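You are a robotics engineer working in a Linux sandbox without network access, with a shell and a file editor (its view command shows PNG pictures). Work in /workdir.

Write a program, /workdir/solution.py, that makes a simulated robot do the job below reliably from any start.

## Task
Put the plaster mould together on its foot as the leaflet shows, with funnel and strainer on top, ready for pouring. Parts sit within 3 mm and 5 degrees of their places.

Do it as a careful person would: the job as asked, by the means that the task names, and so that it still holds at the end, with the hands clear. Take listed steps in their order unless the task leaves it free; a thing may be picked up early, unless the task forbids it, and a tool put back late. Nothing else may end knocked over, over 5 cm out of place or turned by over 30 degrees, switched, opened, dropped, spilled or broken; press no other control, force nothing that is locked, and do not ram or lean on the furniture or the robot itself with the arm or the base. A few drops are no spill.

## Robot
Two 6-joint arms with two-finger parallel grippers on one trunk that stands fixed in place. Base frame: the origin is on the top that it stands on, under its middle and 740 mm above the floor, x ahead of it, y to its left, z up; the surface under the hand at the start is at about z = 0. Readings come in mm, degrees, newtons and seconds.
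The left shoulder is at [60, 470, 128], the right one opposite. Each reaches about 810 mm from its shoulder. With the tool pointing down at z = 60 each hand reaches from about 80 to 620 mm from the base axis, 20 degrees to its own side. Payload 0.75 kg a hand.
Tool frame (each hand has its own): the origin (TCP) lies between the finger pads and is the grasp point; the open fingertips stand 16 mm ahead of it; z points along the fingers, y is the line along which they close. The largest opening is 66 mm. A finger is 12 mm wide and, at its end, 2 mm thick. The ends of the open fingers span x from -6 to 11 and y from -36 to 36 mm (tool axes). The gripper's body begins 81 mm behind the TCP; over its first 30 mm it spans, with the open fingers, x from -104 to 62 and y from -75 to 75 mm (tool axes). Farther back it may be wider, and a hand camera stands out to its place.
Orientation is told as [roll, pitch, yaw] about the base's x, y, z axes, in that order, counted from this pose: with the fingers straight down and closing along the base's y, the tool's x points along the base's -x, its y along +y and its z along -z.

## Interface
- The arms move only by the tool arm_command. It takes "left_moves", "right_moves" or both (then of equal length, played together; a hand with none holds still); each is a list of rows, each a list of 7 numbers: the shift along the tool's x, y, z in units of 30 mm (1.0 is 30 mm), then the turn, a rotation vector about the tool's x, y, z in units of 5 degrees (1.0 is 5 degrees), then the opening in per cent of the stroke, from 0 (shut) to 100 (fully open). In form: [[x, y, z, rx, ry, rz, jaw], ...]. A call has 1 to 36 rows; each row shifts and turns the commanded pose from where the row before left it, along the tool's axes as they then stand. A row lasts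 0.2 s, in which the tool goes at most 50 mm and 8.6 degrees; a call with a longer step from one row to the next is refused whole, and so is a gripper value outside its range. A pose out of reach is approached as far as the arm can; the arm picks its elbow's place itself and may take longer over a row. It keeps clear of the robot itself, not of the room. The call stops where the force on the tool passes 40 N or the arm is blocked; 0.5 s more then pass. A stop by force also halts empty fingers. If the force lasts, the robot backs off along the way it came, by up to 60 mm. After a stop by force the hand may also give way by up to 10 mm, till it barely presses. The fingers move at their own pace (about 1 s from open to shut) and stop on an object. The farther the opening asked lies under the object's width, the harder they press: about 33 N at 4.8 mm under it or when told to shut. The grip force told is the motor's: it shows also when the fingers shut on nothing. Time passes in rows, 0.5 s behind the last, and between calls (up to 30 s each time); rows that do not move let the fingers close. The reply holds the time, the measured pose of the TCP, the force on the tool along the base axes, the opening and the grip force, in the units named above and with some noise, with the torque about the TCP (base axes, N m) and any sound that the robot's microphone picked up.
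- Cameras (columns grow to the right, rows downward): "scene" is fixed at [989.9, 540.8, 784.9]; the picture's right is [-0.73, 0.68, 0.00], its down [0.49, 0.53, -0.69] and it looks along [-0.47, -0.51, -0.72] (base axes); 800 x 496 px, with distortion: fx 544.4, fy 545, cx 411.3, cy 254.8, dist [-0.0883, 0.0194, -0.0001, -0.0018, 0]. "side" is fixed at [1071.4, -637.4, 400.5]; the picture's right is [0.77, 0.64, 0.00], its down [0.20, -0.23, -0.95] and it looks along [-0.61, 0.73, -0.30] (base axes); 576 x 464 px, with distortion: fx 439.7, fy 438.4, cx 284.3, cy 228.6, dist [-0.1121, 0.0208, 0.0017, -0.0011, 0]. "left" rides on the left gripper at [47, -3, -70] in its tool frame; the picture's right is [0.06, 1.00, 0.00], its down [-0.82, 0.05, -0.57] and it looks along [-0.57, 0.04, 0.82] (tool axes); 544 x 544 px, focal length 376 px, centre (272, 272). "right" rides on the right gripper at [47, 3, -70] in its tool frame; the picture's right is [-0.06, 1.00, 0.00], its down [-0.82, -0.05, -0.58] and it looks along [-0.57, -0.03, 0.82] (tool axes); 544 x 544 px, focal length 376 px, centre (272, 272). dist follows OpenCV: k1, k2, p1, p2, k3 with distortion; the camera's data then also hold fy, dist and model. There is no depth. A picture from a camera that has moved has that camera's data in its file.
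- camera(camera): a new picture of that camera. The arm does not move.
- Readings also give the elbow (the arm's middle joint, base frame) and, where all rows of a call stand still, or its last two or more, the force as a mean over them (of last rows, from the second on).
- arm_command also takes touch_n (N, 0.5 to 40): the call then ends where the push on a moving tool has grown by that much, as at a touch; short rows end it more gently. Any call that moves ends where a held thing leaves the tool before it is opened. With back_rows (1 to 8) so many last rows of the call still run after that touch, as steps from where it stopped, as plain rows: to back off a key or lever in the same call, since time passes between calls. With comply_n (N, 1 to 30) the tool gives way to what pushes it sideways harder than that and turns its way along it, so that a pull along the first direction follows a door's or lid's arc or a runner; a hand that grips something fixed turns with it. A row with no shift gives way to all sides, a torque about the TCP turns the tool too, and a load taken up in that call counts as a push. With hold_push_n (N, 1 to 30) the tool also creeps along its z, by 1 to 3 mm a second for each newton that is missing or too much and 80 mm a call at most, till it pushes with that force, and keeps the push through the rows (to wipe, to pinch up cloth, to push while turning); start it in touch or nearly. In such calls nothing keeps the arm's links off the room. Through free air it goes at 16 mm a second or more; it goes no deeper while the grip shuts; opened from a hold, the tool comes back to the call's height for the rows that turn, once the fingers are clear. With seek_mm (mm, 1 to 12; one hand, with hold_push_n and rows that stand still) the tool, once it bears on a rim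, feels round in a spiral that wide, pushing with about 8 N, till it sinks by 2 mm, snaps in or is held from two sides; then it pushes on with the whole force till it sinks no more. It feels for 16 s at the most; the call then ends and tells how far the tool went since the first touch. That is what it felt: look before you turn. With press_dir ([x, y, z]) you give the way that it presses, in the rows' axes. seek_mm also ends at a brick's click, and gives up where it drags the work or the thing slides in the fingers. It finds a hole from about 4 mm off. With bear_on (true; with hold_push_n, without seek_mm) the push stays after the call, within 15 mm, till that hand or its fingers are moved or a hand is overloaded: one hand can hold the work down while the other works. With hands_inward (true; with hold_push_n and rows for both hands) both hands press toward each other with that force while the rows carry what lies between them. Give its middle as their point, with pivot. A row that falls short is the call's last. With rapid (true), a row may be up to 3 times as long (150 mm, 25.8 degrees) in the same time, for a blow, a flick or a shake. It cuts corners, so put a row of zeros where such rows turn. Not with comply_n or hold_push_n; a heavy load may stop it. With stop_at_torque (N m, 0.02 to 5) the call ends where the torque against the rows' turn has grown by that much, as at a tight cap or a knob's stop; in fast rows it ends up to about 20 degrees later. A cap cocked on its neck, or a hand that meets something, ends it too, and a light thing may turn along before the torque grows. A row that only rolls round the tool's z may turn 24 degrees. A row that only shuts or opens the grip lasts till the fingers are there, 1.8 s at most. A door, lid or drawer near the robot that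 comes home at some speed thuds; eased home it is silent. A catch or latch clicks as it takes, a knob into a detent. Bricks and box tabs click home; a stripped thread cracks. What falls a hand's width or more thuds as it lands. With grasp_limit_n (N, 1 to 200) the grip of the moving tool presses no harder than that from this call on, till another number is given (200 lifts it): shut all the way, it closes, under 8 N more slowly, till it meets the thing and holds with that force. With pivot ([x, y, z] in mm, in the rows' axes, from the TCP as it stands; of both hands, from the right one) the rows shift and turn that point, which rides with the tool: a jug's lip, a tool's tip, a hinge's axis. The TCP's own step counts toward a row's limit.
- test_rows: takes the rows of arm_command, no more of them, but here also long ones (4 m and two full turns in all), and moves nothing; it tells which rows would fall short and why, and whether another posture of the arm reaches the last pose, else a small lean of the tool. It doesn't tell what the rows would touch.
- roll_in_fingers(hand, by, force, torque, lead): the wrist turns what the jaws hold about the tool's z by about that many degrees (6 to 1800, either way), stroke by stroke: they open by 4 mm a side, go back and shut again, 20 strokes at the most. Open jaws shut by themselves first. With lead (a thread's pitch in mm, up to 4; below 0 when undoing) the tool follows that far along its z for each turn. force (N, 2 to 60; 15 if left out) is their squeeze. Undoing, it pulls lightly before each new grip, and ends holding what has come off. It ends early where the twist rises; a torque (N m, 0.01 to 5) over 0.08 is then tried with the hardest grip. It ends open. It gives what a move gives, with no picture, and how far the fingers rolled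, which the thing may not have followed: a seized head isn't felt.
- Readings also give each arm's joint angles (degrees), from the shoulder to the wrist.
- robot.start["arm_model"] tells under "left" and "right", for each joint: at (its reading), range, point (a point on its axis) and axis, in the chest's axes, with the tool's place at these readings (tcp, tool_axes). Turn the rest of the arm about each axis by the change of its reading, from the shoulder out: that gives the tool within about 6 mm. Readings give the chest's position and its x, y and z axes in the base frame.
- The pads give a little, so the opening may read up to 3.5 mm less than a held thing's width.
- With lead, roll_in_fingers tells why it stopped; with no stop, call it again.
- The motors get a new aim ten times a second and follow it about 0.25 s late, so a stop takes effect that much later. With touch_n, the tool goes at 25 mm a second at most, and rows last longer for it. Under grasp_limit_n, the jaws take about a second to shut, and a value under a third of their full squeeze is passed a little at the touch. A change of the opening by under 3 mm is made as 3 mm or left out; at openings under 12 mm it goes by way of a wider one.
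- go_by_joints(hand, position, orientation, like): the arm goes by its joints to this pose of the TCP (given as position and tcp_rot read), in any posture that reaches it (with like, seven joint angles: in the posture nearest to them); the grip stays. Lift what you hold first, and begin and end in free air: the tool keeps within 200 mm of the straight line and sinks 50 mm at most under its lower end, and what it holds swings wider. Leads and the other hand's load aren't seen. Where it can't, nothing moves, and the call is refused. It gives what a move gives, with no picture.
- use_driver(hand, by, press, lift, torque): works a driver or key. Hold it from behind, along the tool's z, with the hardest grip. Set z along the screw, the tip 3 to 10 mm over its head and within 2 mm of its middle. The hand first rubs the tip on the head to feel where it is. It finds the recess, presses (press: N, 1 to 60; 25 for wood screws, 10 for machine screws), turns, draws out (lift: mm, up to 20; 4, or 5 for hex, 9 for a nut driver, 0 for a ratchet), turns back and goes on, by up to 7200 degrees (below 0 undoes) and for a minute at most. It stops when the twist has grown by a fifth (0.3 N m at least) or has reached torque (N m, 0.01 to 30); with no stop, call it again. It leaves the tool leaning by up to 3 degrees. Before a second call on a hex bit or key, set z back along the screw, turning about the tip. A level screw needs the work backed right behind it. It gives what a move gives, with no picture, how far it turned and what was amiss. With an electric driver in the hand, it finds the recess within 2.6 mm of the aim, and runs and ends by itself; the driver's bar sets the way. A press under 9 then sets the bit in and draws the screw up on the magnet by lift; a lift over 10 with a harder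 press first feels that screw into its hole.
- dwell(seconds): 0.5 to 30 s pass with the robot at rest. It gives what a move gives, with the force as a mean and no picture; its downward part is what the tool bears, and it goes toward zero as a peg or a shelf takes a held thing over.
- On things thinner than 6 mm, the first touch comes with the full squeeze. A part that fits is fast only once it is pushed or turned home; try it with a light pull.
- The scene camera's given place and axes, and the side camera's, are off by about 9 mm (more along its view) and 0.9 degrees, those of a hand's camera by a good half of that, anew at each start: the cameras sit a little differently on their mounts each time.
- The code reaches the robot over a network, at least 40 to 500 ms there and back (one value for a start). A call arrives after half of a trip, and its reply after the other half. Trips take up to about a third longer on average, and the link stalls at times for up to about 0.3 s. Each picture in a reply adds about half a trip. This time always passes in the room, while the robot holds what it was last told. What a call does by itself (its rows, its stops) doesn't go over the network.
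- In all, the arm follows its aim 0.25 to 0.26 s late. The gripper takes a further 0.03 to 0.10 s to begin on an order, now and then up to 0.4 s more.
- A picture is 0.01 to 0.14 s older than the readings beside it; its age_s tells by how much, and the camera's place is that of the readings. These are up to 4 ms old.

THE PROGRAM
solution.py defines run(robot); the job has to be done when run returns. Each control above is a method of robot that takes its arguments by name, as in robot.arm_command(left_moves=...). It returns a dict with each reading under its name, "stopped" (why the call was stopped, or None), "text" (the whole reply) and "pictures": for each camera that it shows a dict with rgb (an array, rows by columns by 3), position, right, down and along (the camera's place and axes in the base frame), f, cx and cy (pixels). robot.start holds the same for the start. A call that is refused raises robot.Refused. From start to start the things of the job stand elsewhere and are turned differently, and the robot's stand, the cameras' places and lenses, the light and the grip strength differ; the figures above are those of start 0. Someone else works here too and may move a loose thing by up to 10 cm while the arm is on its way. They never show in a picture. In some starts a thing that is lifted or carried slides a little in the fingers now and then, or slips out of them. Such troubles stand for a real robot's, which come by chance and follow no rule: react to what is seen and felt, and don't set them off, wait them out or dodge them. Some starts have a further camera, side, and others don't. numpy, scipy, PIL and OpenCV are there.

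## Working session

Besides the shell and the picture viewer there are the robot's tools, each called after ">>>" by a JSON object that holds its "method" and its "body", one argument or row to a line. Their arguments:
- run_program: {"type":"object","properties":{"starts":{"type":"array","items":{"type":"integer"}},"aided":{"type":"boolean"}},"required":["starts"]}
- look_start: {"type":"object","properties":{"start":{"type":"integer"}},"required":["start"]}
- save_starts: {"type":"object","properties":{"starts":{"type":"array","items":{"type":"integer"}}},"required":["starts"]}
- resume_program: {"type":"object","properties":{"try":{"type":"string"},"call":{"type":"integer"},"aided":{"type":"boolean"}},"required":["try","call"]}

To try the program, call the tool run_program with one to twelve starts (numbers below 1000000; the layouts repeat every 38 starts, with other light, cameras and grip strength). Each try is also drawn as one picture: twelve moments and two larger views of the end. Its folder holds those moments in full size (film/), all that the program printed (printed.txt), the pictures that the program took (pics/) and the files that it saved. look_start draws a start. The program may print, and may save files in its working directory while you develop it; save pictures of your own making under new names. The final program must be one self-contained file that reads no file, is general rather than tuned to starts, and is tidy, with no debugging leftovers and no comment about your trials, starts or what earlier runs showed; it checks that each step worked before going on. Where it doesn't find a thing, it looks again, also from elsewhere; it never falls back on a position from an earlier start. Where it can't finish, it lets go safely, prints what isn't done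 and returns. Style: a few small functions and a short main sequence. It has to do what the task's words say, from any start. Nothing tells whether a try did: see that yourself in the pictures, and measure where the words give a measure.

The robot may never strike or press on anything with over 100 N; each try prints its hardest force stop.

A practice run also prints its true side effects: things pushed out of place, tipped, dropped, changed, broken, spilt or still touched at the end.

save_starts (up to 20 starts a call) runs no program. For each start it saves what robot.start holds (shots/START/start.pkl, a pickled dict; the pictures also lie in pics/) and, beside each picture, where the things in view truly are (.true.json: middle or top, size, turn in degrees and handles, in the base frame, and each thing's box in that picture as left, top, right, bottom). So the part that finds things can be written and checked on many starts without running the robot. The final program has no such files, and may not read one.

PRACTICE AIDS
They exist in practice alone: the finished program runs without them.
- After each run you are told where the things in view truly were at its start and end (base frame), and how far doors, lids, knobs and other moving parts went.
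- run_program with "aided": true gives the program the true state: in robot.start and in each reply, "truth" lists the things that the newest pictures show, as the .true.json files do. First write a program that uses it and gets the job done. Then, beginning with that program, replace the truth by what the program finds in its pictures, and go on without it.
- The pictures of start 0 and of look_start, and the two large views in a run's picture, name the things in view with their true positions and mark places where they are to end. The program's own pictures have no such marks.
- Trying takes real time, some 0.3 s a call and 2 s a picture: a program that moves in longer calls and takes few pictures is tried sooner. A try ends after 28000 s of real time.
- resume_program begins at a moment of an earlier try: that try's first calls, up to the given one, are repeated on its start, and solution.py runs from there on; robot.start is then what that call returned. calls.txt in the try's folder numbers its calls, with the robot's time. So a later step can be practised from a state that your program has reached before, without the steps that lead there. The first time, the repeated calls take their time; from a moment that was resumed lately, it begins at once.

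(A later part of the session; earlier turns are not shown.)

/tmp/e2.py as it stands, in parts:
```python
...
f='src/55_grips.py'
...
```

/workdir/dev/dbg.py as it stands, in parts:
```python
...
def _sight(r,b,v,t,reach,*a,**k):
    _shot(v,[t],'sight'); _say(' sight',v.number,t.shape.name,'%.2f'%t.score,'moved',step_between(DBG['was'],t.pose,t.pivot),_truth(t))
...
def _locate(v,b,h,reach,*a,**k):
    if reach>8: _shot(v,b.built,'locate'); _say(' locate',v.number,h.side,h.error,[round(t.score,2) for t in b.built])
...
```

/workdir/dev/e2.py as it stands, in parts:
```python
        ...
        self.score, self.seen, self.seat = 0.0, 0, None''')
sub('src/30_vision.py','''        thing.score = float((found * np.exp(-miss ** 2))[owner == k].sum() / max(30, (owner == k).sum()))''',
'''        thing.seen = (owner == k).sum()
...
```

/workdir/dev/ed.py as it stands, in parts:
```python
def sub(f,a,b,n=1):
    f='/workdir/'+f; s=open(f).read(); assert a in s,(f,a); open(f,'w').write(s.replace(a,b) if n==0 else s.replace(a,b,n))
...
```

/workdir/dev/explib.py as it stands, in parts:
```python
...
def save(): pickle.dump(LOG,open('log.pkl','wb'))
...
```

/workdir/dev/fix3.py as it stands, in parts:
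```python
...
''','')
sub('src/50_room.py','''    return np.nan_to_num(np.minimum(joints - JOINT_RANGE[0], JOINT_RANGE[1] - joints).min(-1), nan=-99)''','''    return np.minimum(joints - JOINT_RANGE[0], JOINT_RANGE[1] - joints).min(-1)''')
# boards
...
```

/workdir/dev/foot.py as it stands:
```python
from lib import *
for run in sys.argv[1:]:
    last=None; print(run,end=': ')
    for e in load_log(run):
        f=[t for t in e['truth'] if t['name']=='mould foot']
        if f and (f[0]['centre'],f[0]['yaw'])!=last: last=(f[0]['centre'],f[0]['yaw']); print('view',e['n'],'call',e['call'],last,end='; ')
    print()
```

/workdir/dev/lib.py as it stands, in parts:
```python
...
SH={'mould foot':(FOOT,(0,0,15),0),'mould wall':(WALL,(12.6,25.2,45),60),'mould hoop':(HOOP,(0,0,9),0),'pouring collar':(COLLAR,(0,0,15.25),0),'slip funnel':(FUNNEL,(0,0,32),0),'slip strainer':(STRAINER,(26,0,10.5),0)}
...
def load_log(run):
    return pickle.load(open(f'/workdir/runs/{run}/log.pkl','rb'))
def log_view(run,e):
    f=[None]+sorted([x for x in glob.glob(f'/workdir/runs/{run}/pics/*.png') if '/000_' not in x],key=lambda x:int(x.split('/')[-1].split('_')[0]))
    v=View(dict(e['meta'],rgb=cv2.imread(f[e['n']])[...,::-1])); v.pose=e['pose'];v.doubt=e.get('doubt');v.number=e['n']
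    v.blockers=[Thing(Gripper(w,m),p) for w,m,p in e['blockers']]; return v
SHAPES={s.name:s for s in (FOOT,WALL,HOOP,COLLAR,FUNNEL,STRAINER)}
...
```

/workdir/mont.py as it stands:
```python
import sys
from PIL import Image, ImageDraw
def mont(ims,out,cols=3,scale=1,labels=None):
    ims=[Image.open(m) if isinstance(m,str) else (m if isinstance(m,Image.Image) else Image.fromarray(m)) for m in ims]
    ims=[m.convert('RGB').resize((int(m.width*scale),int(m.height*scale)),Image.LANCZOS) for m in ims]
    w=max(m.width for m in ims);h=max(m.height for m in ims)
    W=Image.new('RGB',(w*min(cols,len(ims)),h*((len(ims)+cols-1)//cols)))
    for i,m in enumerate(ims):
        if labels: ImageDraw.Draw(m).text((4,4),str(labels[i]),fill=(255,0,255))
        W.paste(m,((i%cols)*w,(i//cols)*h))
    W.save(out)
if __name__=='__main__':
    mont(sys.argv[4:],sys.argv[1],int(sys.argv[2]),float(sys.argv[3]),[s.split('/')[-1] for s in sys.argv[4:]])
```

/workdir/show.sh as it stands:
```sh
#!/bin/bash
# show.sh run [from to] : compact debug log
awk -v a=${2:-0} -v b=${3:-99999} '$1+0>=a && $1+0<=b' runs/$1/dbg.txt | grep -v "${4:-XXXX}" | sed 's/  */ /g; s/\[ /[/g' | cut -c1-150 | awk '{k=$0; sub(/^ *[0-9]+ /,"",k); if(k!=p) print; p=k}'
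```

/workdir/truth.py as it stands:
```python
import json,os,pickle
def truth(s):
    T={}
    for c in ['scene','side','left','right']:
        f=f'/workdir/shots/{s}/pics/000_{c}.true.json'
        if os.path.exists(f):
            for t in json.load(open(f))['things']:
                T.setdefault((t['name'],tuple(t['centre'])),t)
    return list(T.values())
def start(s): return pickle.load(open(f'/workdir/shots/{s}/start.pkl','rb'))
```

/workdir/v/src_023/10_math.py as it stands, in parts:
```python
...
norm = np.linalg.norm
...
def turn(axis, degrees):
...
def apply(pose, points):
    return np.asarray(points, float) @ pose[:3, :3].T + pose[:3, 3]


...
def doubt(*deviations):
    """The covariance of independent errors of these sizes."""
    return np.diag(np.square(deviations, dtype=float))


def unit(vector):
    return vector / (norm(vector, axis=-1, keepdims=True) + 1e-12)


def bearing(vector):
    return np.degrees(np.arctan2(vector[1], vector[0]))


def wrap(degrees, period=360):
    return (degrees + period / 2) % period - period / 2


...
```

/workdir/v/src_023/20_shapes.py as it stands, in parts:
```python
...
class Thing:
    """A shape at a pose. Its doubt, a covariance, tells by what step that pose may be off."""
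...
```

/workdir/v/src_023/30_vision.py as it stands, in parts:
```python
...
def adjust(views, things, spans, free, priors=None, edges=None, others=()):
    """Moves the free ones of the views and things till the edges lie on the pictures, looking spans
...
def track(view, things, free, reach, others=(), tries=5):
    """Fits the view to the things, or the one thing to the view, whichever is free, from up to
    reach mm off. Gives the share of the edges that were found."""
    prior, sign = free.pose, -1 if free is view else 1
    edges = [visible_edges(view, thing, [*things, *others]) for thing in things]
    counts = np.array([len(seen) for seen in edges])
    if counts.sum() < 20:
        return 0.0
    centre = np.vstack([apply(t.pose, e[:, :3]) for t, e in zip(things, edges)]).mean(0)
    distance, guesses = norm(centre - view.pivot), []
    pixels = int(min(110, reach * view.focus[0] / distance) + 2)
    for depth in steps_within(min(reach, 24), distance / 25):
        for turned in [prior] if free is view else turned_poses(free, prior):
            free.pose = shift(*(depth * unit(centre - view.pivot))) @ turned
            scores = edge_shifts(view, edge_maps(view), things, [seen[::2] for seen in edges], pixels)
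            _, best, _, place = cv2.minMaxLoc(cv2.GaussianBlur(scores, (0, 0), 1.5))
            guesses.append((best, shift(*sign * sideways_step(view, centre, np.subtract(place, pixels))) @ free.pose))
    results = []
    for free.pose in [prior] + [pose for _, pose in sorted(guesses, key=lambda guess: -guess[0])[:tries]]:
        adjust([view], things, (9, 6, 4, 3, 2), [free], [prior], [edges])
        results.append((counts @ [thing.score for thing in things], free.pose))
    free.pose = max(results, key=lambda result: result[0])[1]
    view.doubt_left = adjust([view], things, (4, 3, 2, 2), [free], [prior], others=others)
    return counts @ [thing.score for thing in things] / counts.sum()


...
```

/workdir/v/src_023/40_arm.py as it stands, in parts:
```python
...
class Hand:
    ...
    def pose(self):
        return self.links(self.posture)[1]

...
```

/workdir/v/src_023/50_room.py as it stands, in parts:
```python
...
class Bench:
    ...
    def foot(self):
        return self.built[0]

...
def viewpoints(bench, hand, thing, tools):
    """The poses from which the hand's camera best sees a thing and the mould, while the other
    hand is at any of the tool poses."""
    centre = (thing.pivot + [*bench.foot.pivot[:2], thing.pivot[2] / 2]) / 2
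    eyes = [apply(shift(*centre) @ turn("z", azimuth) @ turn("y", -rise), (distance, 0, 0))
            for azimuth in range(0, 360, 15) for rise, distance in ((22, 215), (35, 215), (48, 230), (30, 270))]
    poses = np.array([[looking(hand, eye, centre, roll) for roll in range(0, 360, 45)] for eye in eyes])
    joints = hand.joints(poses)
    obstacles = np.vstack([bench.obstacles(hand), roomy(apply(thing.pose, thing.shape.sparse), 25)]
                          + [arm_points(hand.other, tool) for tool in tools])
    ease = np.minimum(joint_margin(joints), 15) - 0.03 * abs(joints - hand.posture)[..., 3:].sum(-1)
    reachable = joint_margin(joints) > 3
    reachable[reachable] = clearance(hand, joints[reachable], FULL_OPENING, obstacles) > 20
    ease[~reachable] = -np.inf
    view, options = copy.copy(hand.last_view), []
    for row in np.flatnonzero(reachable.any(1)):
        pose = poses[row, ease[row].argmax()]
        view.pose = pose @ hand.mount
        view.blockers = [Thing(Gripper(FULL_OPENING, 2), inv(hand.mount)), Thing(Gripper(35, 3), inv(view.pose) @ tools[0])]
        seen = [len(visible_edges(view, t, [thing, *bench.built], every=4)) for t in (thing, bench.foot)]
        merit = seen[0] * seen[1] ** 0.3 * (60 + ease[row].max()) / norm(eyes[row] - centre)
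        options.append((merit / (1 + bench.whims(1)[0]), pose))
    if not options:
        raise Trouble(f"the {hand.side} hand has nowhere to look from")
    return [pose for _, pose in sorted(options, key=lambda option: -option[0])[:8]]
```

View /workdir/v/m.png

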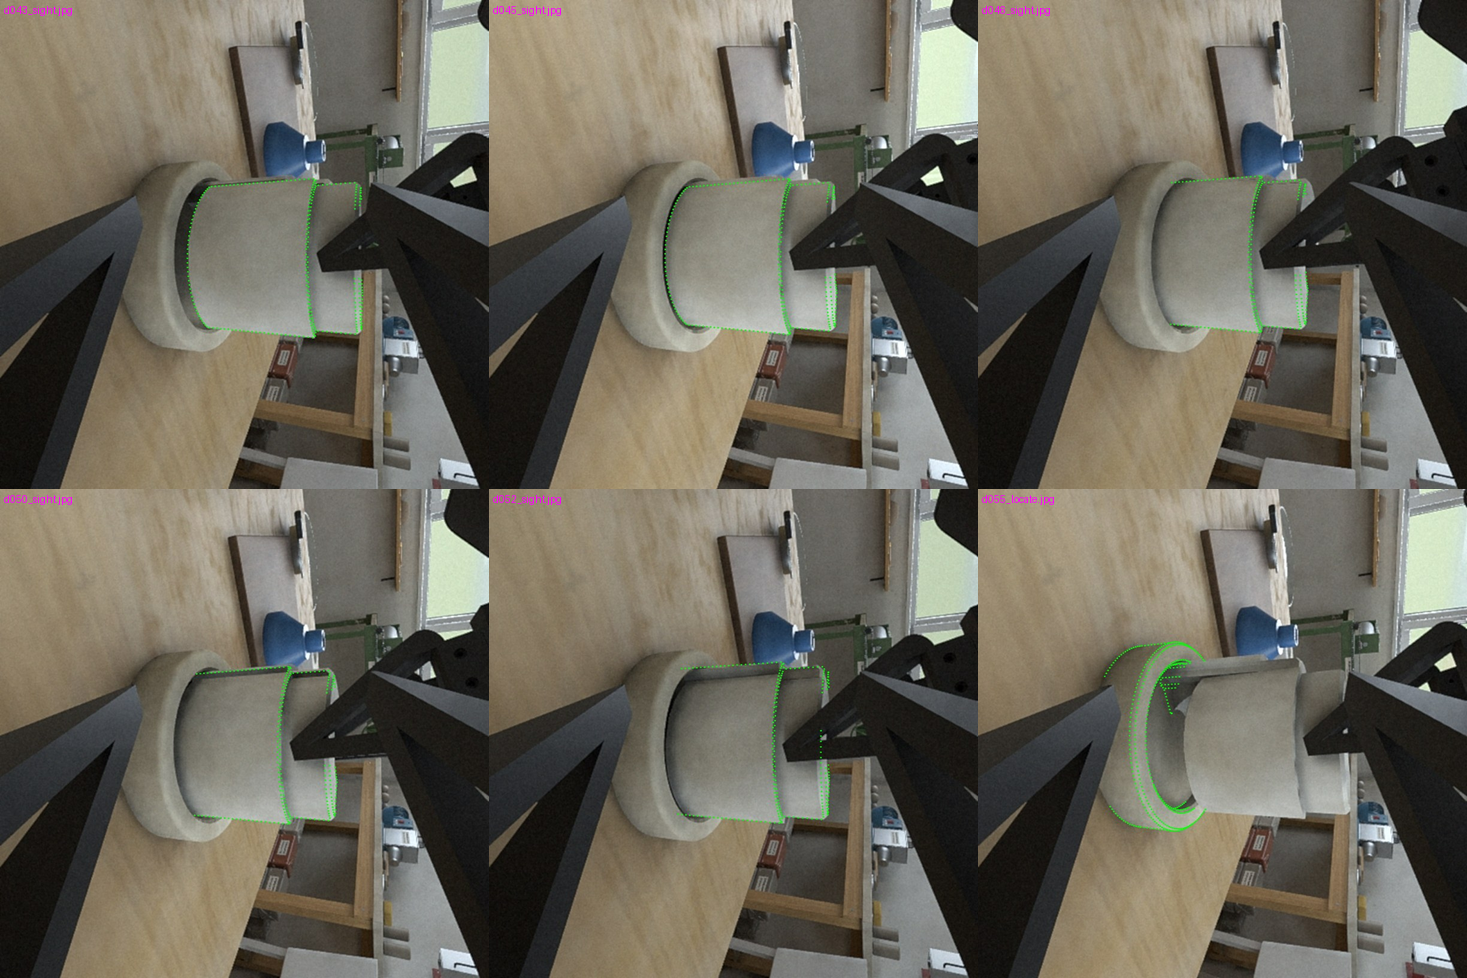

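```bash
cd /workdir; ls runs/022_start15 | grep -v "^d[0-9]"; ls runs/022_start15/film; ./show.sh 023_start24 740 840 "survey" | cut -c1-130 | head -40
```

```text
calls.txt
dbg.txt
film
film.png
log.pkl
moves.pkl
pics
printed.txt
solution.py
00_0s.png
01_30s.png
02_68s.png
03_101s.png
04_129s.png
05_169s.png
06_232s.png
07_289s.png
08_364s.png
09_476s.png
10_591s.png
11_713s.png
 740 built wall [-0.6 0.6 20. ] yaw 120.6 tilt 0.1 0.79 185 est-true [0.7 -1.1 -0.1] yaw -0.4 truetilt 0 
 740 built wall [-0.4 -1.3 20. ] yaw -120.4 tilt 0.0 0.78 76 est-true [0.8 -0.4 -0.1] yaw 0.6 truetilt 0 
 740 built wall [-0.9 -0.7 20. ] yaw -0.9 tilt 0.1 0.79 197 est-true [0.3 -0.4 -0.1] yaw 0.1 truetilt 0 
 740 built hoop [-0.2 -0.5 85.9] yaw 89.1 tilt 0.1 0.65 378 est-true [-0.2 -0.5 -0.2] yaw -0.9 truetilt 0 
 740 built collar [-0.4 0.2 103.4] yaw 0.0 tilt 0.0 0.61 109 est-true [-0.4 -0.8 -0.4] yaw 0.0 truetilt 0 
 740 built funnel [-0.8 0.6 113.6] yaw 60.0 tilt 0.1 0.79 454 est-true [0.2 -0.4 -0.5] yaw 0.0 truetilt 0 
 740 PLAN strainer seat left cost 0.89 grip az -0 lean 27 goal [468.7 34.4 167. ] yaw 90.0 tilt 0.0 call 347
 748 sight 122 strainer 0.74 moved [12.1 6.3 -0.4 -0.1 -1.8 -0.1] est-true [4.9 1.9 -3.8] yaw -0.1 truetilt 10
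 751 sight 123 strainer 0.74 moved [0.1 0.4 0.5 -0.1 -0. 0.1] est-true [5. 2.3 -3.3] yaw -0.0 truetilt 10
 753 sight 124 strainer 0.65 moved [1.1 0.1 -0.4 0.7 0.3 -0.8] est-true [6.1 2.4 -3.8] yaw -0.8 truetilt 10
 755 jaw left 0 -> 12.1
 757 sight 125 strainer 0.71 moved [-1.7 -2.2 2.4 -0.8 -0.3 1.1] est-true [5.4 0.4 -2.8] yaw -0.8 truetilt 10
 757 PLAN strainer seat left cost 0.05 grip az -0 lean 27 goal [468.7 34.4 167. ] yaw 90.0 tilt 0.0 call 357
 784 locate 126 right [-0.1 -0.5 0.6 -1.6 -0. 0.3 -3.7 -1.7 -1.3] [0.59, 0.57, 0.6, 0.76, 0.54, 0.63, 0.43]
 784 sight 127 strainer 0.45 moved [0. -0. 0. 0. 0. 0.] est-true [-1.7 0.2 3.1] yaw -1.1 truetilt 3
 784 sight 127 strainer 0.44 moved [0. -0. 0. 0. 0. 0.] est-true [-1.7 0.2 3.1] yaw -1.1 truetilt 3
 784 TROUBLE the strainer is not seen in the hand call 364
 788 jaw left 0 -> 12.1
 789 sight 128 strainer 0.73 moved [0.6 3.4 -0.6 1.9 0.5 0.4] est-true [-0.4 3.5 1.3] yaw -0.8 truetilt 4
 792 jaw right 66 -> 65.9
 792 PLAN strainer seat left cost 0.00 grip az -0 lean 27 goal [468.7 34.4 167. ] yaw 90.0 tilt 0.0 call 368
 798 locate 129 right [-0.1 -0.5 0.6 -1.6 -0. 0.2 -3.4 -1.9 -1.6] [0.67, 0.51, 0.77, 0.79, 0.59, 0.62, 0.71]
 798 sight 130 strainer 0.82 moved [1.2 -4.1 -1.1 0.9 -0.6 0.6] est-true [-0.3 -0.7 -0.8] yaw -0.2 truetilt 4
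 798 both [0.67, 0.79, 0.78, 0.8, 0.72, 0.59, 0.74, 0.77] 386 est-true [-0.4 -0.9 -0.4] yaw -0.4 truetilt 4
 798 at [2.8 -2. 212.3] yaw 90.6 tilt 4.4 w 12.1 trim [0.1 0.4 0.1 -0.2 -0.2 0.1]
 804 sight 132 strainer 0.81 moved [-0.6 0.7 -0.4 0. -0.1 -0.1] est-true [0.2 -0.3 -0.1] yaw -0.1 truetilt 0
 804 both [0.64, 0.82, 0.76, 0.75, 0.69, 0.55, 0.63, 0.77] 384 est-true [0.2 -0.5 -0.7] yaw -0.0 truetilt 0
 804 at [-0.8 0.6 182.8] yaw 90.0 tilt 0.5 w 12.1 trim [0.1 0.1 0. -0.5 -0.3 0.3]
 807 sight 134 strainer 0.85 moved [-0.2 0.2 -0.7 -0.2 0. -0. ] est-true [0.4 0.2 -0. ] yaw 0.0 truetilt 0
 807 both [0.67, 0.86, 0.78, 0.79, 0.72, 0.63, 0.52, 0.79] 375 est-true [0.3 -0.8 0.1] yaw 0.1 truetilt 0
 807 at [0.4 0.1 166.9] yaw 90.1 tilt 0.4 w 12.1 trim [0.1 0.1 0. -0.5 -0.3 0.3]
 811 jaw left 26 -> 26.1
 813 built wall [-0.7 0.6 20. ] yaw 119.8 tilt 0.1 0.82 189 est-true [0.9 -0.8 -0.1] yaw -1.2 truetilt 0 
 813 built wall [-0.8 -0.8 20. ] yaw -119.7 tilt 0.0 0.78 194 est-true [0.7 -0.1 -0.1] yaw 1.3 truetilt 0 
 813 built wall [-1. -0.4 20. ] yaw -0.5 tilt 0.0 0.83 251 est-true [0.1 0. -0.1] yaw 0.5 truetilt 0 
 813 built hoop [-0.3 -0.5 85.9] yaw 90.2 tilt 0.0 0.69 522 est-true [-0.3 -0.5 -0.2] yaw 0.2 truetilt 0 
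 813 built collar [-0.4 0.5 103.6] yaw 0.0 tilt 0.0 0.62 192 est-true [-0.4 -0.5 -0.3] yaw 0.0 truetilt 0 
 813 built funnel [-0.9 1.1 113.3] yaw 60.0 tilt 0.1 0.66 125 est-true [0.1 0.1 -0.8] yaw 0.0 truetilt 0 
 813 built strainer [0.3 0.1 167.1] yaw 90.2 tilt 0.1 0.80 566 est-true [0.2 0.1 -0.5] yaw 0.2 truetilt 0 
 839 END cpu 113 views 137
```

```bash
cd /workdir; python -c "
from PIL import Image
im=Image.open('runs/022_start15/film.png'); print(im.size)
w,h=im.size
im.crop((0,int(h*0.6),w,h)).save('v/m.png')"; cd dev; python foot.py 022_start15
```

```text
(1280, 1000)
022_start15: view 1 call 3 ([470.0, -10.0, 15.0], 90.0); view 39 call 106 ([471.0, -9.0, 15.0], 90.0); view 40 call 108 ([472.0, -9.0, 15.0], 91.0); view 41 call 110 ([474.0, -7.0, 15.0], 91.0); view 42 call 112 ([476.0, -4.0, 15.0], 92.0); view 43 call 116 ([477.0, -3.0, 15.0], 92.0); 
```

View /workdir/v/m.png

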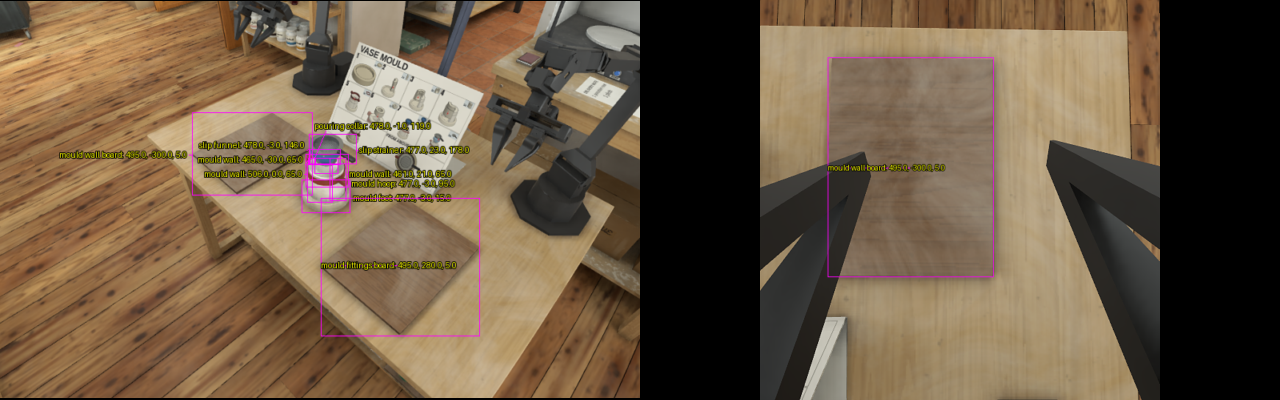

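```bash
cd /workdir/dev; cat lib.py; cat t29.py; ls ../runs/023_start24/pics | head -4
```

```text
import sys,glob,pickle,time
sys.path.insert(0,'/workdir')
from truth import truth,start
from mont import mont
for f in sorted(glob.glob('/workdir/src/[1-9]*.py')): exec(compile(open(f).read(),f,'exec'))
SH={'mould foot':(FOOT,(0,0,15),0),'mould wall':(WALL,(12.6,25.2,45),60),'mould hoop':(HOOP,(0,0,9),0),'pouring collar':(COLLAR,(0,0,15.25),0),'slip funnel':(FUNNEL,(0,0,32),0),'slip strainer':(STRAINER,(26,0,10.5),0)}
def tthing(t):
    sh,c,y=SH[t['name']]
    R=turn('z',t['yaw'])@turn('x',180 if t['tilt']>170 else 0)
    return Thing(sh,shift(*t['centre'])@R@shift(*-np.array(c))@turn('z',y))
def tthings(tr,flat=True): return [tthing(t) for t in tr if t['name'] in SH and (not flat or t['tilt'] in(0,180))]
def overlay(view,things,size=None,crop=True,col=(0,255,0)):
    U=[view.project(apply(t.pose,visible_edges(view,t,things)[:,:3])) for t in things];uv=np.vstack(U)
    if size and crop and len(uv): c=(uv.min(0)+uv.max(0))/2;k=size/((uv.max(0)-uv.min(0)).max()+24);S=(size,size)
    else: k=(size or view.size[0])/view.size[0];c=(view.size-1)/2;S=tuple((view.size*k).astype(int).tolist())
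    o=np.array(S)/2-k*c
    im=cv2.warpAffine(view.rgb,np.array([[k,0,o[0]],[0,k,o[1]]]),S,flags=cv2.INTER_CUBIC)
    for q in uv*k+o: cv2.circle(im,tuple(np.round(q*16).astype(int).tolist()),11,col,-1,cv2.LINE_AA,4)
    return im
def readpose(r,side): return shift(*r[side+'_position'])@make_pose(Rotation.from_euler('xyz',r[side+'_tcp_rot'],degrees=True).as_matrix()@np.diag([-1.,1,-1]),(0,0,0))
np.set_printoptions(suppress=True,linewidth=200,precision=2)
def load_log(run):
    return pickle.load(open(f'/workdir/runs/{run}/log.pkl','rb'))
def log_view(run,e):
    f=[None]+sorted([x for x in glob.glob(f'/workdir/runs/{run}/pics/*.png') if '/000_' not in x],key=lambda x:int(x.split('/')[-1].split('_')[0]))
    v=View(dict(e['meta'],rgb=cv2.imread(f[e['n']])[...,::-1])); v.pose=e['pose'];v.doubt=e.get('doubt');v.number=e['n']
    v.blockers=[Thing(Gripper(w,m),p) for w,m,p in e['blockers']]; return v
SHAPES={s.name:s for s in (FOOT,WALL,HOOP,COLLAR,FUNNEL,STRAINER)}
def survey_views():
    for s,rgb,pose,focus,centre,bl in pickle.load(open('/workdir/dev/survey_views.pkl','rb')):
        v=View(dict(rgb=rgb,f=focus[0],cx=centre[0]+.5,cy=centre[1]+.5,right=pose[:3,0],down=pose[:3,1],along=pose[:3,2],position=pose[:3,3]));v.blockers=[Thing(Gripper(w,m),p) for w,m,p in bl];yield s,v
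from lib import *
from multiprocessing import Pool
cv2.setNumThreads(1)
def cases():
    for d in sorted(glob.glob('../runs/0[12]*_start*')):
        run=d.split('/')[-1]
        if int(run[:3])<14: continue
        try: L=load_log(run)
        except Exception: continue
        ms=sorted(int(f.split('/')[-1][1:4]) for f in glob.glob(d+'/d*_measure.jpg'))
        E={e['n']:e for e in L}
        for n in ms:
            if n+1 in ms and E[n]['side']=='left' and E[n+1]['side']=='right' and sum(t[2] for t in E[n]['things'])>=7 and E[n+1]['truth']: yield run,E[n],E[n+1]
def job(c):
    run,a,b=c; out=[]
    for variant in range(4):
        built=[Thing(SHAPES[t[0]],t[1]) for t in a['things'] if t[2]]; built.sort(key=lambda t:t.pose[2,3]); foot=built[0]; parts=built[1:]
        def nominal(t):
            st=[s for s in STEPS if s.shape is t.shape]
            return min([foot.pose@shift(z=s.height)@turn('z',s.azimuth+sp) for s in st for sp in range(0,360,s.shape.spin or 15)],key=lambda p:norm(p-t.pose))
        views=[log_view(run,e) for e in (a,b)]
        for v in views: track(v,built,v,8)
        pri=[v.pose for v in views]
        if variant==3:
            for v in views: v.doubt=doubt(20,20,20,3,3,3)
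        for t in parts: t.doubt=doubt(2,2,2,2,2,2)
        adjust(views,built,(9,7,5,4,3,2,2),views+parts,pri+[nominal(t) for t in parts])
        if variant>=1:
            for t in parts: t.doubt=doubt(1,1,.2,.1,.1,1) if t.shape is not STRAINER else doubt(2,2,.4,.3,.3,2)
            if variant>=2:
                for t in parts:
                    if t.shape is WALL: t.doubt=doubt(.4,.4,.2,.1,.1,1)
            adjust(views,built,(3,2,2),views+parts,pri+[nominal(t) for t in parts])
        T={}
        for t in a['truth']+b['truth']: T.setdefault(t['name'],t)
        row=[]
        for name in ('pouring collar','slip funnel','slip strainer'):
            sh,mid,y=SH[name]; t=[p for p in parts if p.shape is sh]
            row+=list((apply(t[0].pose,mid)-foot.pivot-np.subtract(T[name]['centre'],T['mould foot']['centre']))) if t and name in T else [np.nan]*3
        out.append(row)
    return run,np.array(out)
if __name__=='__main__':
    R=Pool(2).map(job,list(cases())); A=np.array([r[1] for r in R]); print(len(A))
    for v in range(4): print(v,'mean',np.nanmean(A[:,v],0),'sd',np.nanstd(A[:,v],0))
    for run,a in R:
        if not np.isnan(a[0,-1]): print(run,a[:,-3:-1].ravel())
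000_left.json
000_left.png
000_right.json
000_right.png
```

```bash
cd /workdir/dev; cat > t33.py <<'E'
from lib import *
from multiprocessing import Pool
cv2.setNumThreads(1)
def cases():
    for d in sorted(glob.glob('../runs/02[1-3]_start*')):
        run=d.split('/')[-1]; L=load_log(run)
        ms=set(int(f.split('/')[-1][1:4]) for f in glob.glob(d+'/d*_sight.jpg'))
        loc=set(int(f.split('/')[-1][1:4]) for f in glob.glob(d+'/d*_locate.jpg'))
        for e in L:
            if e['n'] in ms and any(t[4] for t in e['things']) and not any(t[3] for t in e['things']) and e['truth']:
                load=[t for t in e['things'] if t[4]][0]; foot=[t for t in e['things'] if t[0]=='foot'][0]
                if norm(load[1][:2,3]-foot[1][:2,3])<30 and e['n']-1 not in loc: yield run,e
def err(t,foot,tr):
    c=[x for x in tr if x['name'] in SH and SH[x['name']][0] is t.shape]; f=[x for x in tr if x['name']=='mould foot']
    if not c or not f: return np.full(3,np.nan)
    sh,mid,y=SH[c[0]['name']]; p=apply(t.pose@turn('z',-y),mid)-foot.pivot+f[0]['centre']
    return min([p-x['centre'] for x in c],key=norm)
def job(c):
    run,e=c; things=[Thing(SHAPES[t[0]],t[1]) for t in e['things']]
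    built=sorted([t for t,x in zip(things,e['things']) if x[2]],key=lambda t:t.pose[2,3]); load=[t for t,x in zip(things,e['things']) if x[4]][0]
    v=log_view(run,e); track(v,built,v,3,things); p0=load.pose; out=[np.r_[err(load,built[0],e['truth']),0]]
    load.doubt=doubt(6,6,6,3,3,3); s=track(v,[load],load,6,things); out.append(np.r_[err(load,built[0],e['truth']),s])
    for d,spans in (((2,2,2,1.5,1.5,1.5),(4,3,2,2)),((1,1,1,1,1,1),(4,3,2,2)),((1,1,1,1,1,1),(6,4,3,2,2)),((.5,.5,.5,.5,.5,.5),(6,4,3,2,2))):
        load.pose=p0; load.doubt=doubt(*d); adjust([v],[load],spans,[load],[p0],others=things); out.append(np.r_[err(load,built[0],e['truth']),load.score])
    return run,e['n'],load.shape.name,np.array(out)
if __name__=='__main__':
    C=list(cases()); print(len(C)); R=Pool(2).map(job,C); pickle.dump(R,open('/tmp/t33.pkl','wb'))
    for name in SHAPES:
        A=np.array([r[3] for r in R if r[2]==name and not (r[0]=='023_start24' and 46<r[1]<58)])
        if len(A):
            E=norm(A[...,:2],axis=2); print(name,len(A),'rms xy',np.sqrt(np.nanmean(E**2,0)),'max',np.nanmax(E,0),'z',np.sqrt(np.nanmean(A[...,2]**2,0)),'score',A[...,3].mean(0))
    for r in R:
        if np.nanmax(norm(r[3][1:,:2],axis=1))>2.6: print(r[0],r[1],r[2],norm(r[3][:,:2],axis=1).round(1),r[3][1:,3])
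E
time python t33.py
```

```text
352
wall 180 rms xy [1.21 0.87 0.95 0.97 0.95 1.05] max [4.27 3.56 4.58 3.73 3.41 3.73] z [1.1  0.46 0.84 0.87 0.79 0.95] score [0.   0.8  0.78 0.77 0.78 0.77]
hoop 41 rms xy [1.1  0.82 0.9  0.87 0.81 0.94] max [2.54 1.63 2.2  2.23 1.61 2.25] z [1.42 0.59 0.7  0.69 0.47 0.67] score [0.   0.76 0.73 0.73 0.76 0.74]
collar 34 rms xy [0.74 0.75 0.82 0.77 0.75 0.8 ] max [1.84 1.27 2.36 1.86 1.5  1.69] z [1.48 0.73 1.02 1.01 0.72 0.92] score [0.   0.8  0.75 0.75 0.8  0.77]
funnel 39 rms xy [1.35 1.07 1.09 1.13 1.13 1.27] max [2.87 2.15 2.01 2.21 2.2  2.75] z [1.07 0.64 0.66 0.68 0.67 0.73] score [0.   0.7  0.69 0.69 0.7  0.69]
strainer 50 rms xy [1.39 0.82 1.   1.05 1.08 1.17] max [3.55 1.81 2.48 3.19 3.46 3.23] z [0.93 0.49 0.78 0.74 0.67 0.66] score [0.   0.83 0.79 0.79 0.8  0.79]
021_start19 98 strainer [3.6 1.1 2.5 3.2 3.5 3.2] [0.85 0.27 0.26 0.51 0.46]
021_start6 81 funnel [2.5 1.6 1.7 2.1 2.1 2.8] [0.66 0.66 0.65 0.65 0.55]
021_start7 84 strainer [3.5 1.4 1.8 2.1 2.1 2.9] [0.84 0.83 0.83 0.83 0.78]
022_start15 42 wall [3.8 0.  4.6 3.7 3.3 3.7] [0.87 0.42 0.4  0.47 0.39]
023_start21 13 wall [4.3 1.  3.6 3.6 3.4 3.7] [0.78 0.25 0.23 0.28 0.21]
023_start24 46 wall [1.9 3.6 1.2 1.4 1.4 1.7] [0.59 0.67 0.66 0.66 0.66]
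023_start24 47 wall [3.3 3.7 3.7 3.6 3.6 3.4] [0.64 0.64 0.65 0.64 0.65]
023_start24 48 wall [4.  3.6 3.6 3.7 3.7 3.9] [0.68 0.68 0.67 0.67 0.66]
023_start24 49 wall [3.8 6.5 0.5 3.5 4.  3.8] [0.62 0.75 0.55 0.52 0.54]
023_start24 50 wall [6.6 7.5 7.4 7.2 7.3 6.9] [0.58 0.59 0.59 0.59 0.58]
023_start24 51 wall [7.2 9.9 9.5 8.6 8.7 7.4] [0.6  0.6  0.57 0.57 0.5 ]
023_start24 52 wall [10.  17.4  9.7  9.8  9.8  9.9] [0.47 0.54 0.54 0.54 0.53]
023_start24 53 wall [13.8 18.4 13.8 13.8 13.7 13.8] [0.47 0.41 0.4  0.4  0.39]
023_start24 57 wall [3.2 1.5 2.7 3.1 3.1 3.1] [0.49 0.44 0.44 0.43 0.42]
real	1m9.748s
user	2m12.690s
sys	0m3.593s
```

```bash
cd /workdir; R=runs/023_start24; python mont.py v/m.png 3 0.6 $R/d126_locate.jpg $R/d127_sight.jpg $R/d130_sight.jpg
```

```text
(no output)
```

View /workdir/v/m.png

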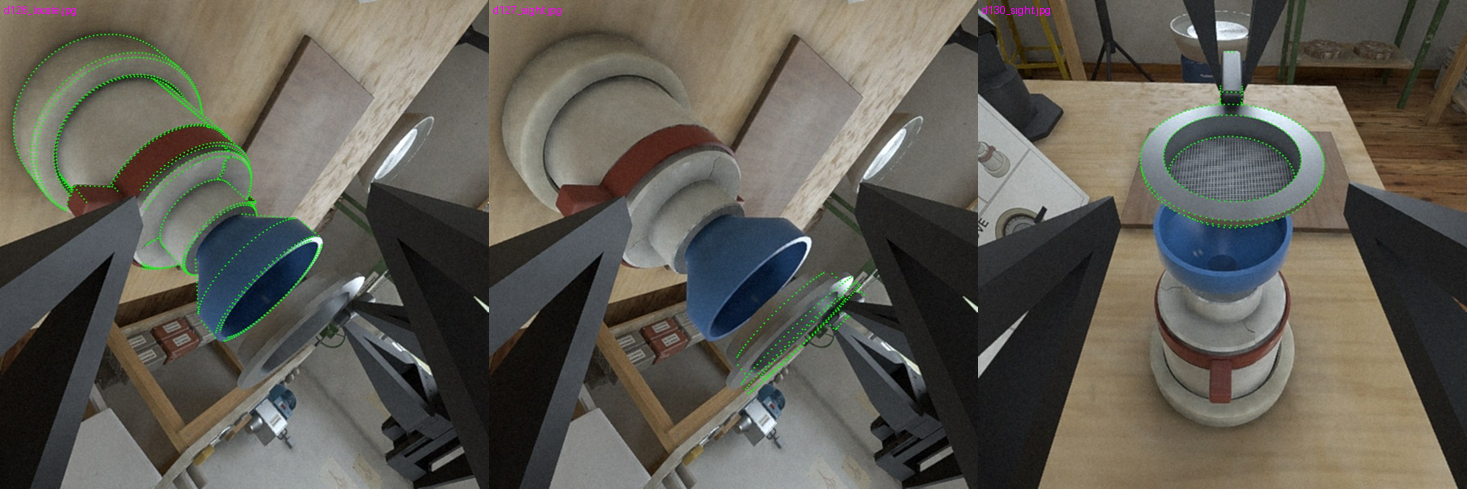

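```bash
cd /workdir/dev; cat > /tmp/a.py <<'E'
import sys; sys.path.insert(0,'.')
from lib import *
R=pickle.load(open('/tmp/t33.pkl','rb')); Ls={}
rows=[]
for run,n,name,A in R:
    L=Ls.setdefault(run,None) or {e['n']:e for e in load_log(run)}; Ls[run]=L; e=L[n]
    ld=[t for t in e['things'] if t[4]][0]; t=Thing(SHAPES[name],ld[1]); d=e['pose'][:3,3]-t.pivot
    rows.append((name,np.degrees(np.arcsin(d[2]/norm(d))),norm(d),abs(wrap(bearing(d)-bearing(t.pose[:,0]))),norm(A[1,:2]),A[1,3],run))
for name in SHAPES:
    X=np.array([r[1:6] for r in rows if r[0]==name and r[4]<3.7])
    for lo,hi in ((0,15),(15,25),(25,35),(35,45),(45,70)):
        if len(X):
            m=(X[:,0]>=lo)&(X[:,0]<hi)
            if m.any(): print(name,lo,hi,m.sum(),'dist %.0f rms %.2f score %.2f min %.2f'%(X[m,1].mean(),np.sqrt(np.mean(X[m,3]**2)),X[m,4].mean(),X[m,4].min()))
X=np.array([r[1:6] for r in rows if r[0]=='wall' and r[4]<3.7])
for lo in range(0,180,20):
    m=(X[:,2]>=lo)&(X[:,2]<lo+20)
    if m.any(): print('az',lo,m.sum(),'elev %.0f rms %.2f score %.2f'%(X[m,0].mean(),np.sqrt(np.mean(X[m,3]**2)),X[m,4].mean()))
E
python /tmp/a.py
```

```text
wall 15 25 48 dist 243 rms 1.20 score 0.75 min 0.49
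wall 25 35 69 dist 235 rms 0.85 score 0.78 min 0.64
wall 35 45 29 dist 212 rms 0.71 score 0.85 min 0.77
wall 45 70 36 dist 221 rms 0.72 score 0.86 min 0.76
hoop 25 35 11 dist 202 rms 0.70 score 0.74 min 0.63
hoop 35 45 17 dist 205 rms 0.79 score 0.80 min 0.75
hoop 45 70 13 dist 225 rms 0.96 score 0.74 min 0.67
collar 15 25 2 dist 193 rms 0.87 score 0.80 min 0.77
collar 25 35 32 dist 196 rms 0.74 score 0.80 min 0.72
funnel 0 15 1 dist 202 rms 0.90 score 0.73 min 0.73
funnel 15 25 9 dist 196 rms 1.00 score 0.70 min 0.67
funnel 25 35 17 dist 206 rms 1.35 score 0.69 min 0.65
funnel 35 45 7 dist 200 rms 0.60 score 0.71 min 0.67
funnel 45 70 5 dist 220 rms 0.44 score 0.73 min 0.67
strainer 15 25 30 dist 200 rms 0.86 score 0.83 min 0.77
strainer 25 35 15 dist 204 rms 0.83 score 0.83 min 0.78
strainer 35 45 5 dist 209 rms 0.51 score 0.82 min 0.80
az 0 10 elev 19 rms 1.86 score 0.67
az 60 44 elev 33 rms 0.87 score 0.81
az 80 74 elev 39 rms 0.69 score 0.84
az 160 54 elev 27 rms 0.95 score 0.77
```

```bash
cd /workdir; cat > /tmp/e1.py <<'E'
import sys; sys.path.insert(0,'dev')
from ed import *
sub('src/30_vision.py','''    results = []
    for free.pose in [prior] + [pose for _, pose in sorted(guesses, key=lambda guess: -guess[0])[:tries]]:
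        adjust([view], things, (9, 6, 4, 3, 2), [free], [prior], [edges])
''','''    results, guesses = [], [pose for _, pose in sorted(guesses, key=lambda guess: -guess[0])[:tries]]
    for free.pose, spans in [(prior, (4, 3, 2))] + [(pose, (9, 6, 4, 3, 2)) for pose in (prior, *guesses)]:
        adjust([view], things, spans, [free], [prior], [edges])
''')
sub('src/50_room.py','''        merit = seen[0] * seen[1] ** 0.3 * (60 + ease[row].max()) / norm(eyes[row] - centre)
''','''        steepness = np.clip(unit(eyes[row] - thing.pivot)[2], 0.1, 0.62)
        merit = seen[0] * seen[1] ** 0.3 * steepness * (60 + ease[row].max()) / norm(eyes[row] - centre)
''')
E
python /tmp/e1.py; ./mk.sh; cd dev; python t33.py
```

```text
352
wall 180 rms xy [1.21 0.82 0.95 0.98 0.95 1.05] max [4.27 2.5  4.58 3.73 3.41 3.73] z [1.1  0.46 0.84 0.87 0.79 0.95] score [0.   0.8  0.78 0.77 0.78 0.77]
hoop 41 rms xy [1.1  0.82 0.91 0.87 0.81 0.94] max [2.54 1.63 2.19 2.24 1.61 2.26] z [1.42 0.59 0.7  0.69 0.47 0.67] score [0.   0.77 0.73 0.73 0.76 0.74]
collar 34 rms xy [0.74 0.75 0.82 0.77 0.75 0.8 ] max [1.84 1.27 2.35 1.85 1.5  1.69] z [1.48 0.73 1.02 1.01 0.72 0.92] score [0.   0.8  0.76 0.75 0.8  0.77]
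funnel 39 rms xy [1.35 1.07 1.09 1.13 1.13 1.27] max [2.87 2.16 2.01 2.21 2.2  2.75] z [1.07 0.63 0.66 0.68 0.67 0.73] score [0.   0.7  0.69 0.69 0.7  0.69]
strainer 50 rms xy [1.39 0.8  0.97 1.03 1.06 1.16] max [3.55 1.81 2.48 3.19 3.46 3.23] z [0.93 0.49 0.78 0.74 0.66 0.66] score [0.   0.83 0.79 0.79 0.8  0.79]
021_start19 98 strainer [3.6 1.1 2.5 3.2 3.5 3.2] [0.85 0.27 0.26 0.51 0.46]
021_start6 81 funnel [2.5 1.6 1.7 2.1 2.1 2.8] [0.66 0.66 0.65 0.65 0.55]
021_start7 84 strainer [3.5 1.4 1.8 2.1 2.1 2.9] [0.84 0.83 0.83 0.83 0.78]
022_start15 42 wall [3.8 0.  4.6 3.7 3.3 3.7] [0.87 0.42 0.4  0.47 0.39]
023_start21 13 wall [4.3 1.  3.6 3.6 3.4 3.7] [0.78 0.25 0.23 0.28 0.21]
023_start24 47 wall [3.3 3.7 3.7 3.6 3.6 3.4] [0.64 0.64 0.65 0.65 0.65]
023_start24 48 wall [4.  3.6 3.6 3.7 3.7 3.9] [0.68 0.68 0.67 0.67 0.66]
023_start24 49 wall [3.8 0.4 0.5 3.5 4.1 3.8] [0.7  0.74 0.55 0.52 0.54]
023_start24 50 wall [6.6 7.6 7.4 7.3 7.2 6.9] [0.59 0.59 0.59 0.59 0.58]
023_start24 51 wall [7.2 9.9 9.5 8.6 8.7 7.4] [0.6  0.6  0.57 0.57 0.5 ]
023_start24 52 wall [10.   9.8  9.7  9.8  9.8  9.9] [0.54 0.54 0.54 0.54 0.53]
023_start24 53 wall [13.8 18.4 13.8 13.8 13.7 13.8] [0.47 0.41 0.4  0.4  0.39]
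023_start24 57 wall [3.2 1.5 2.7 3.1 3.1 3.1] [0.49 0.44 0.44 0.43 0.42]
```

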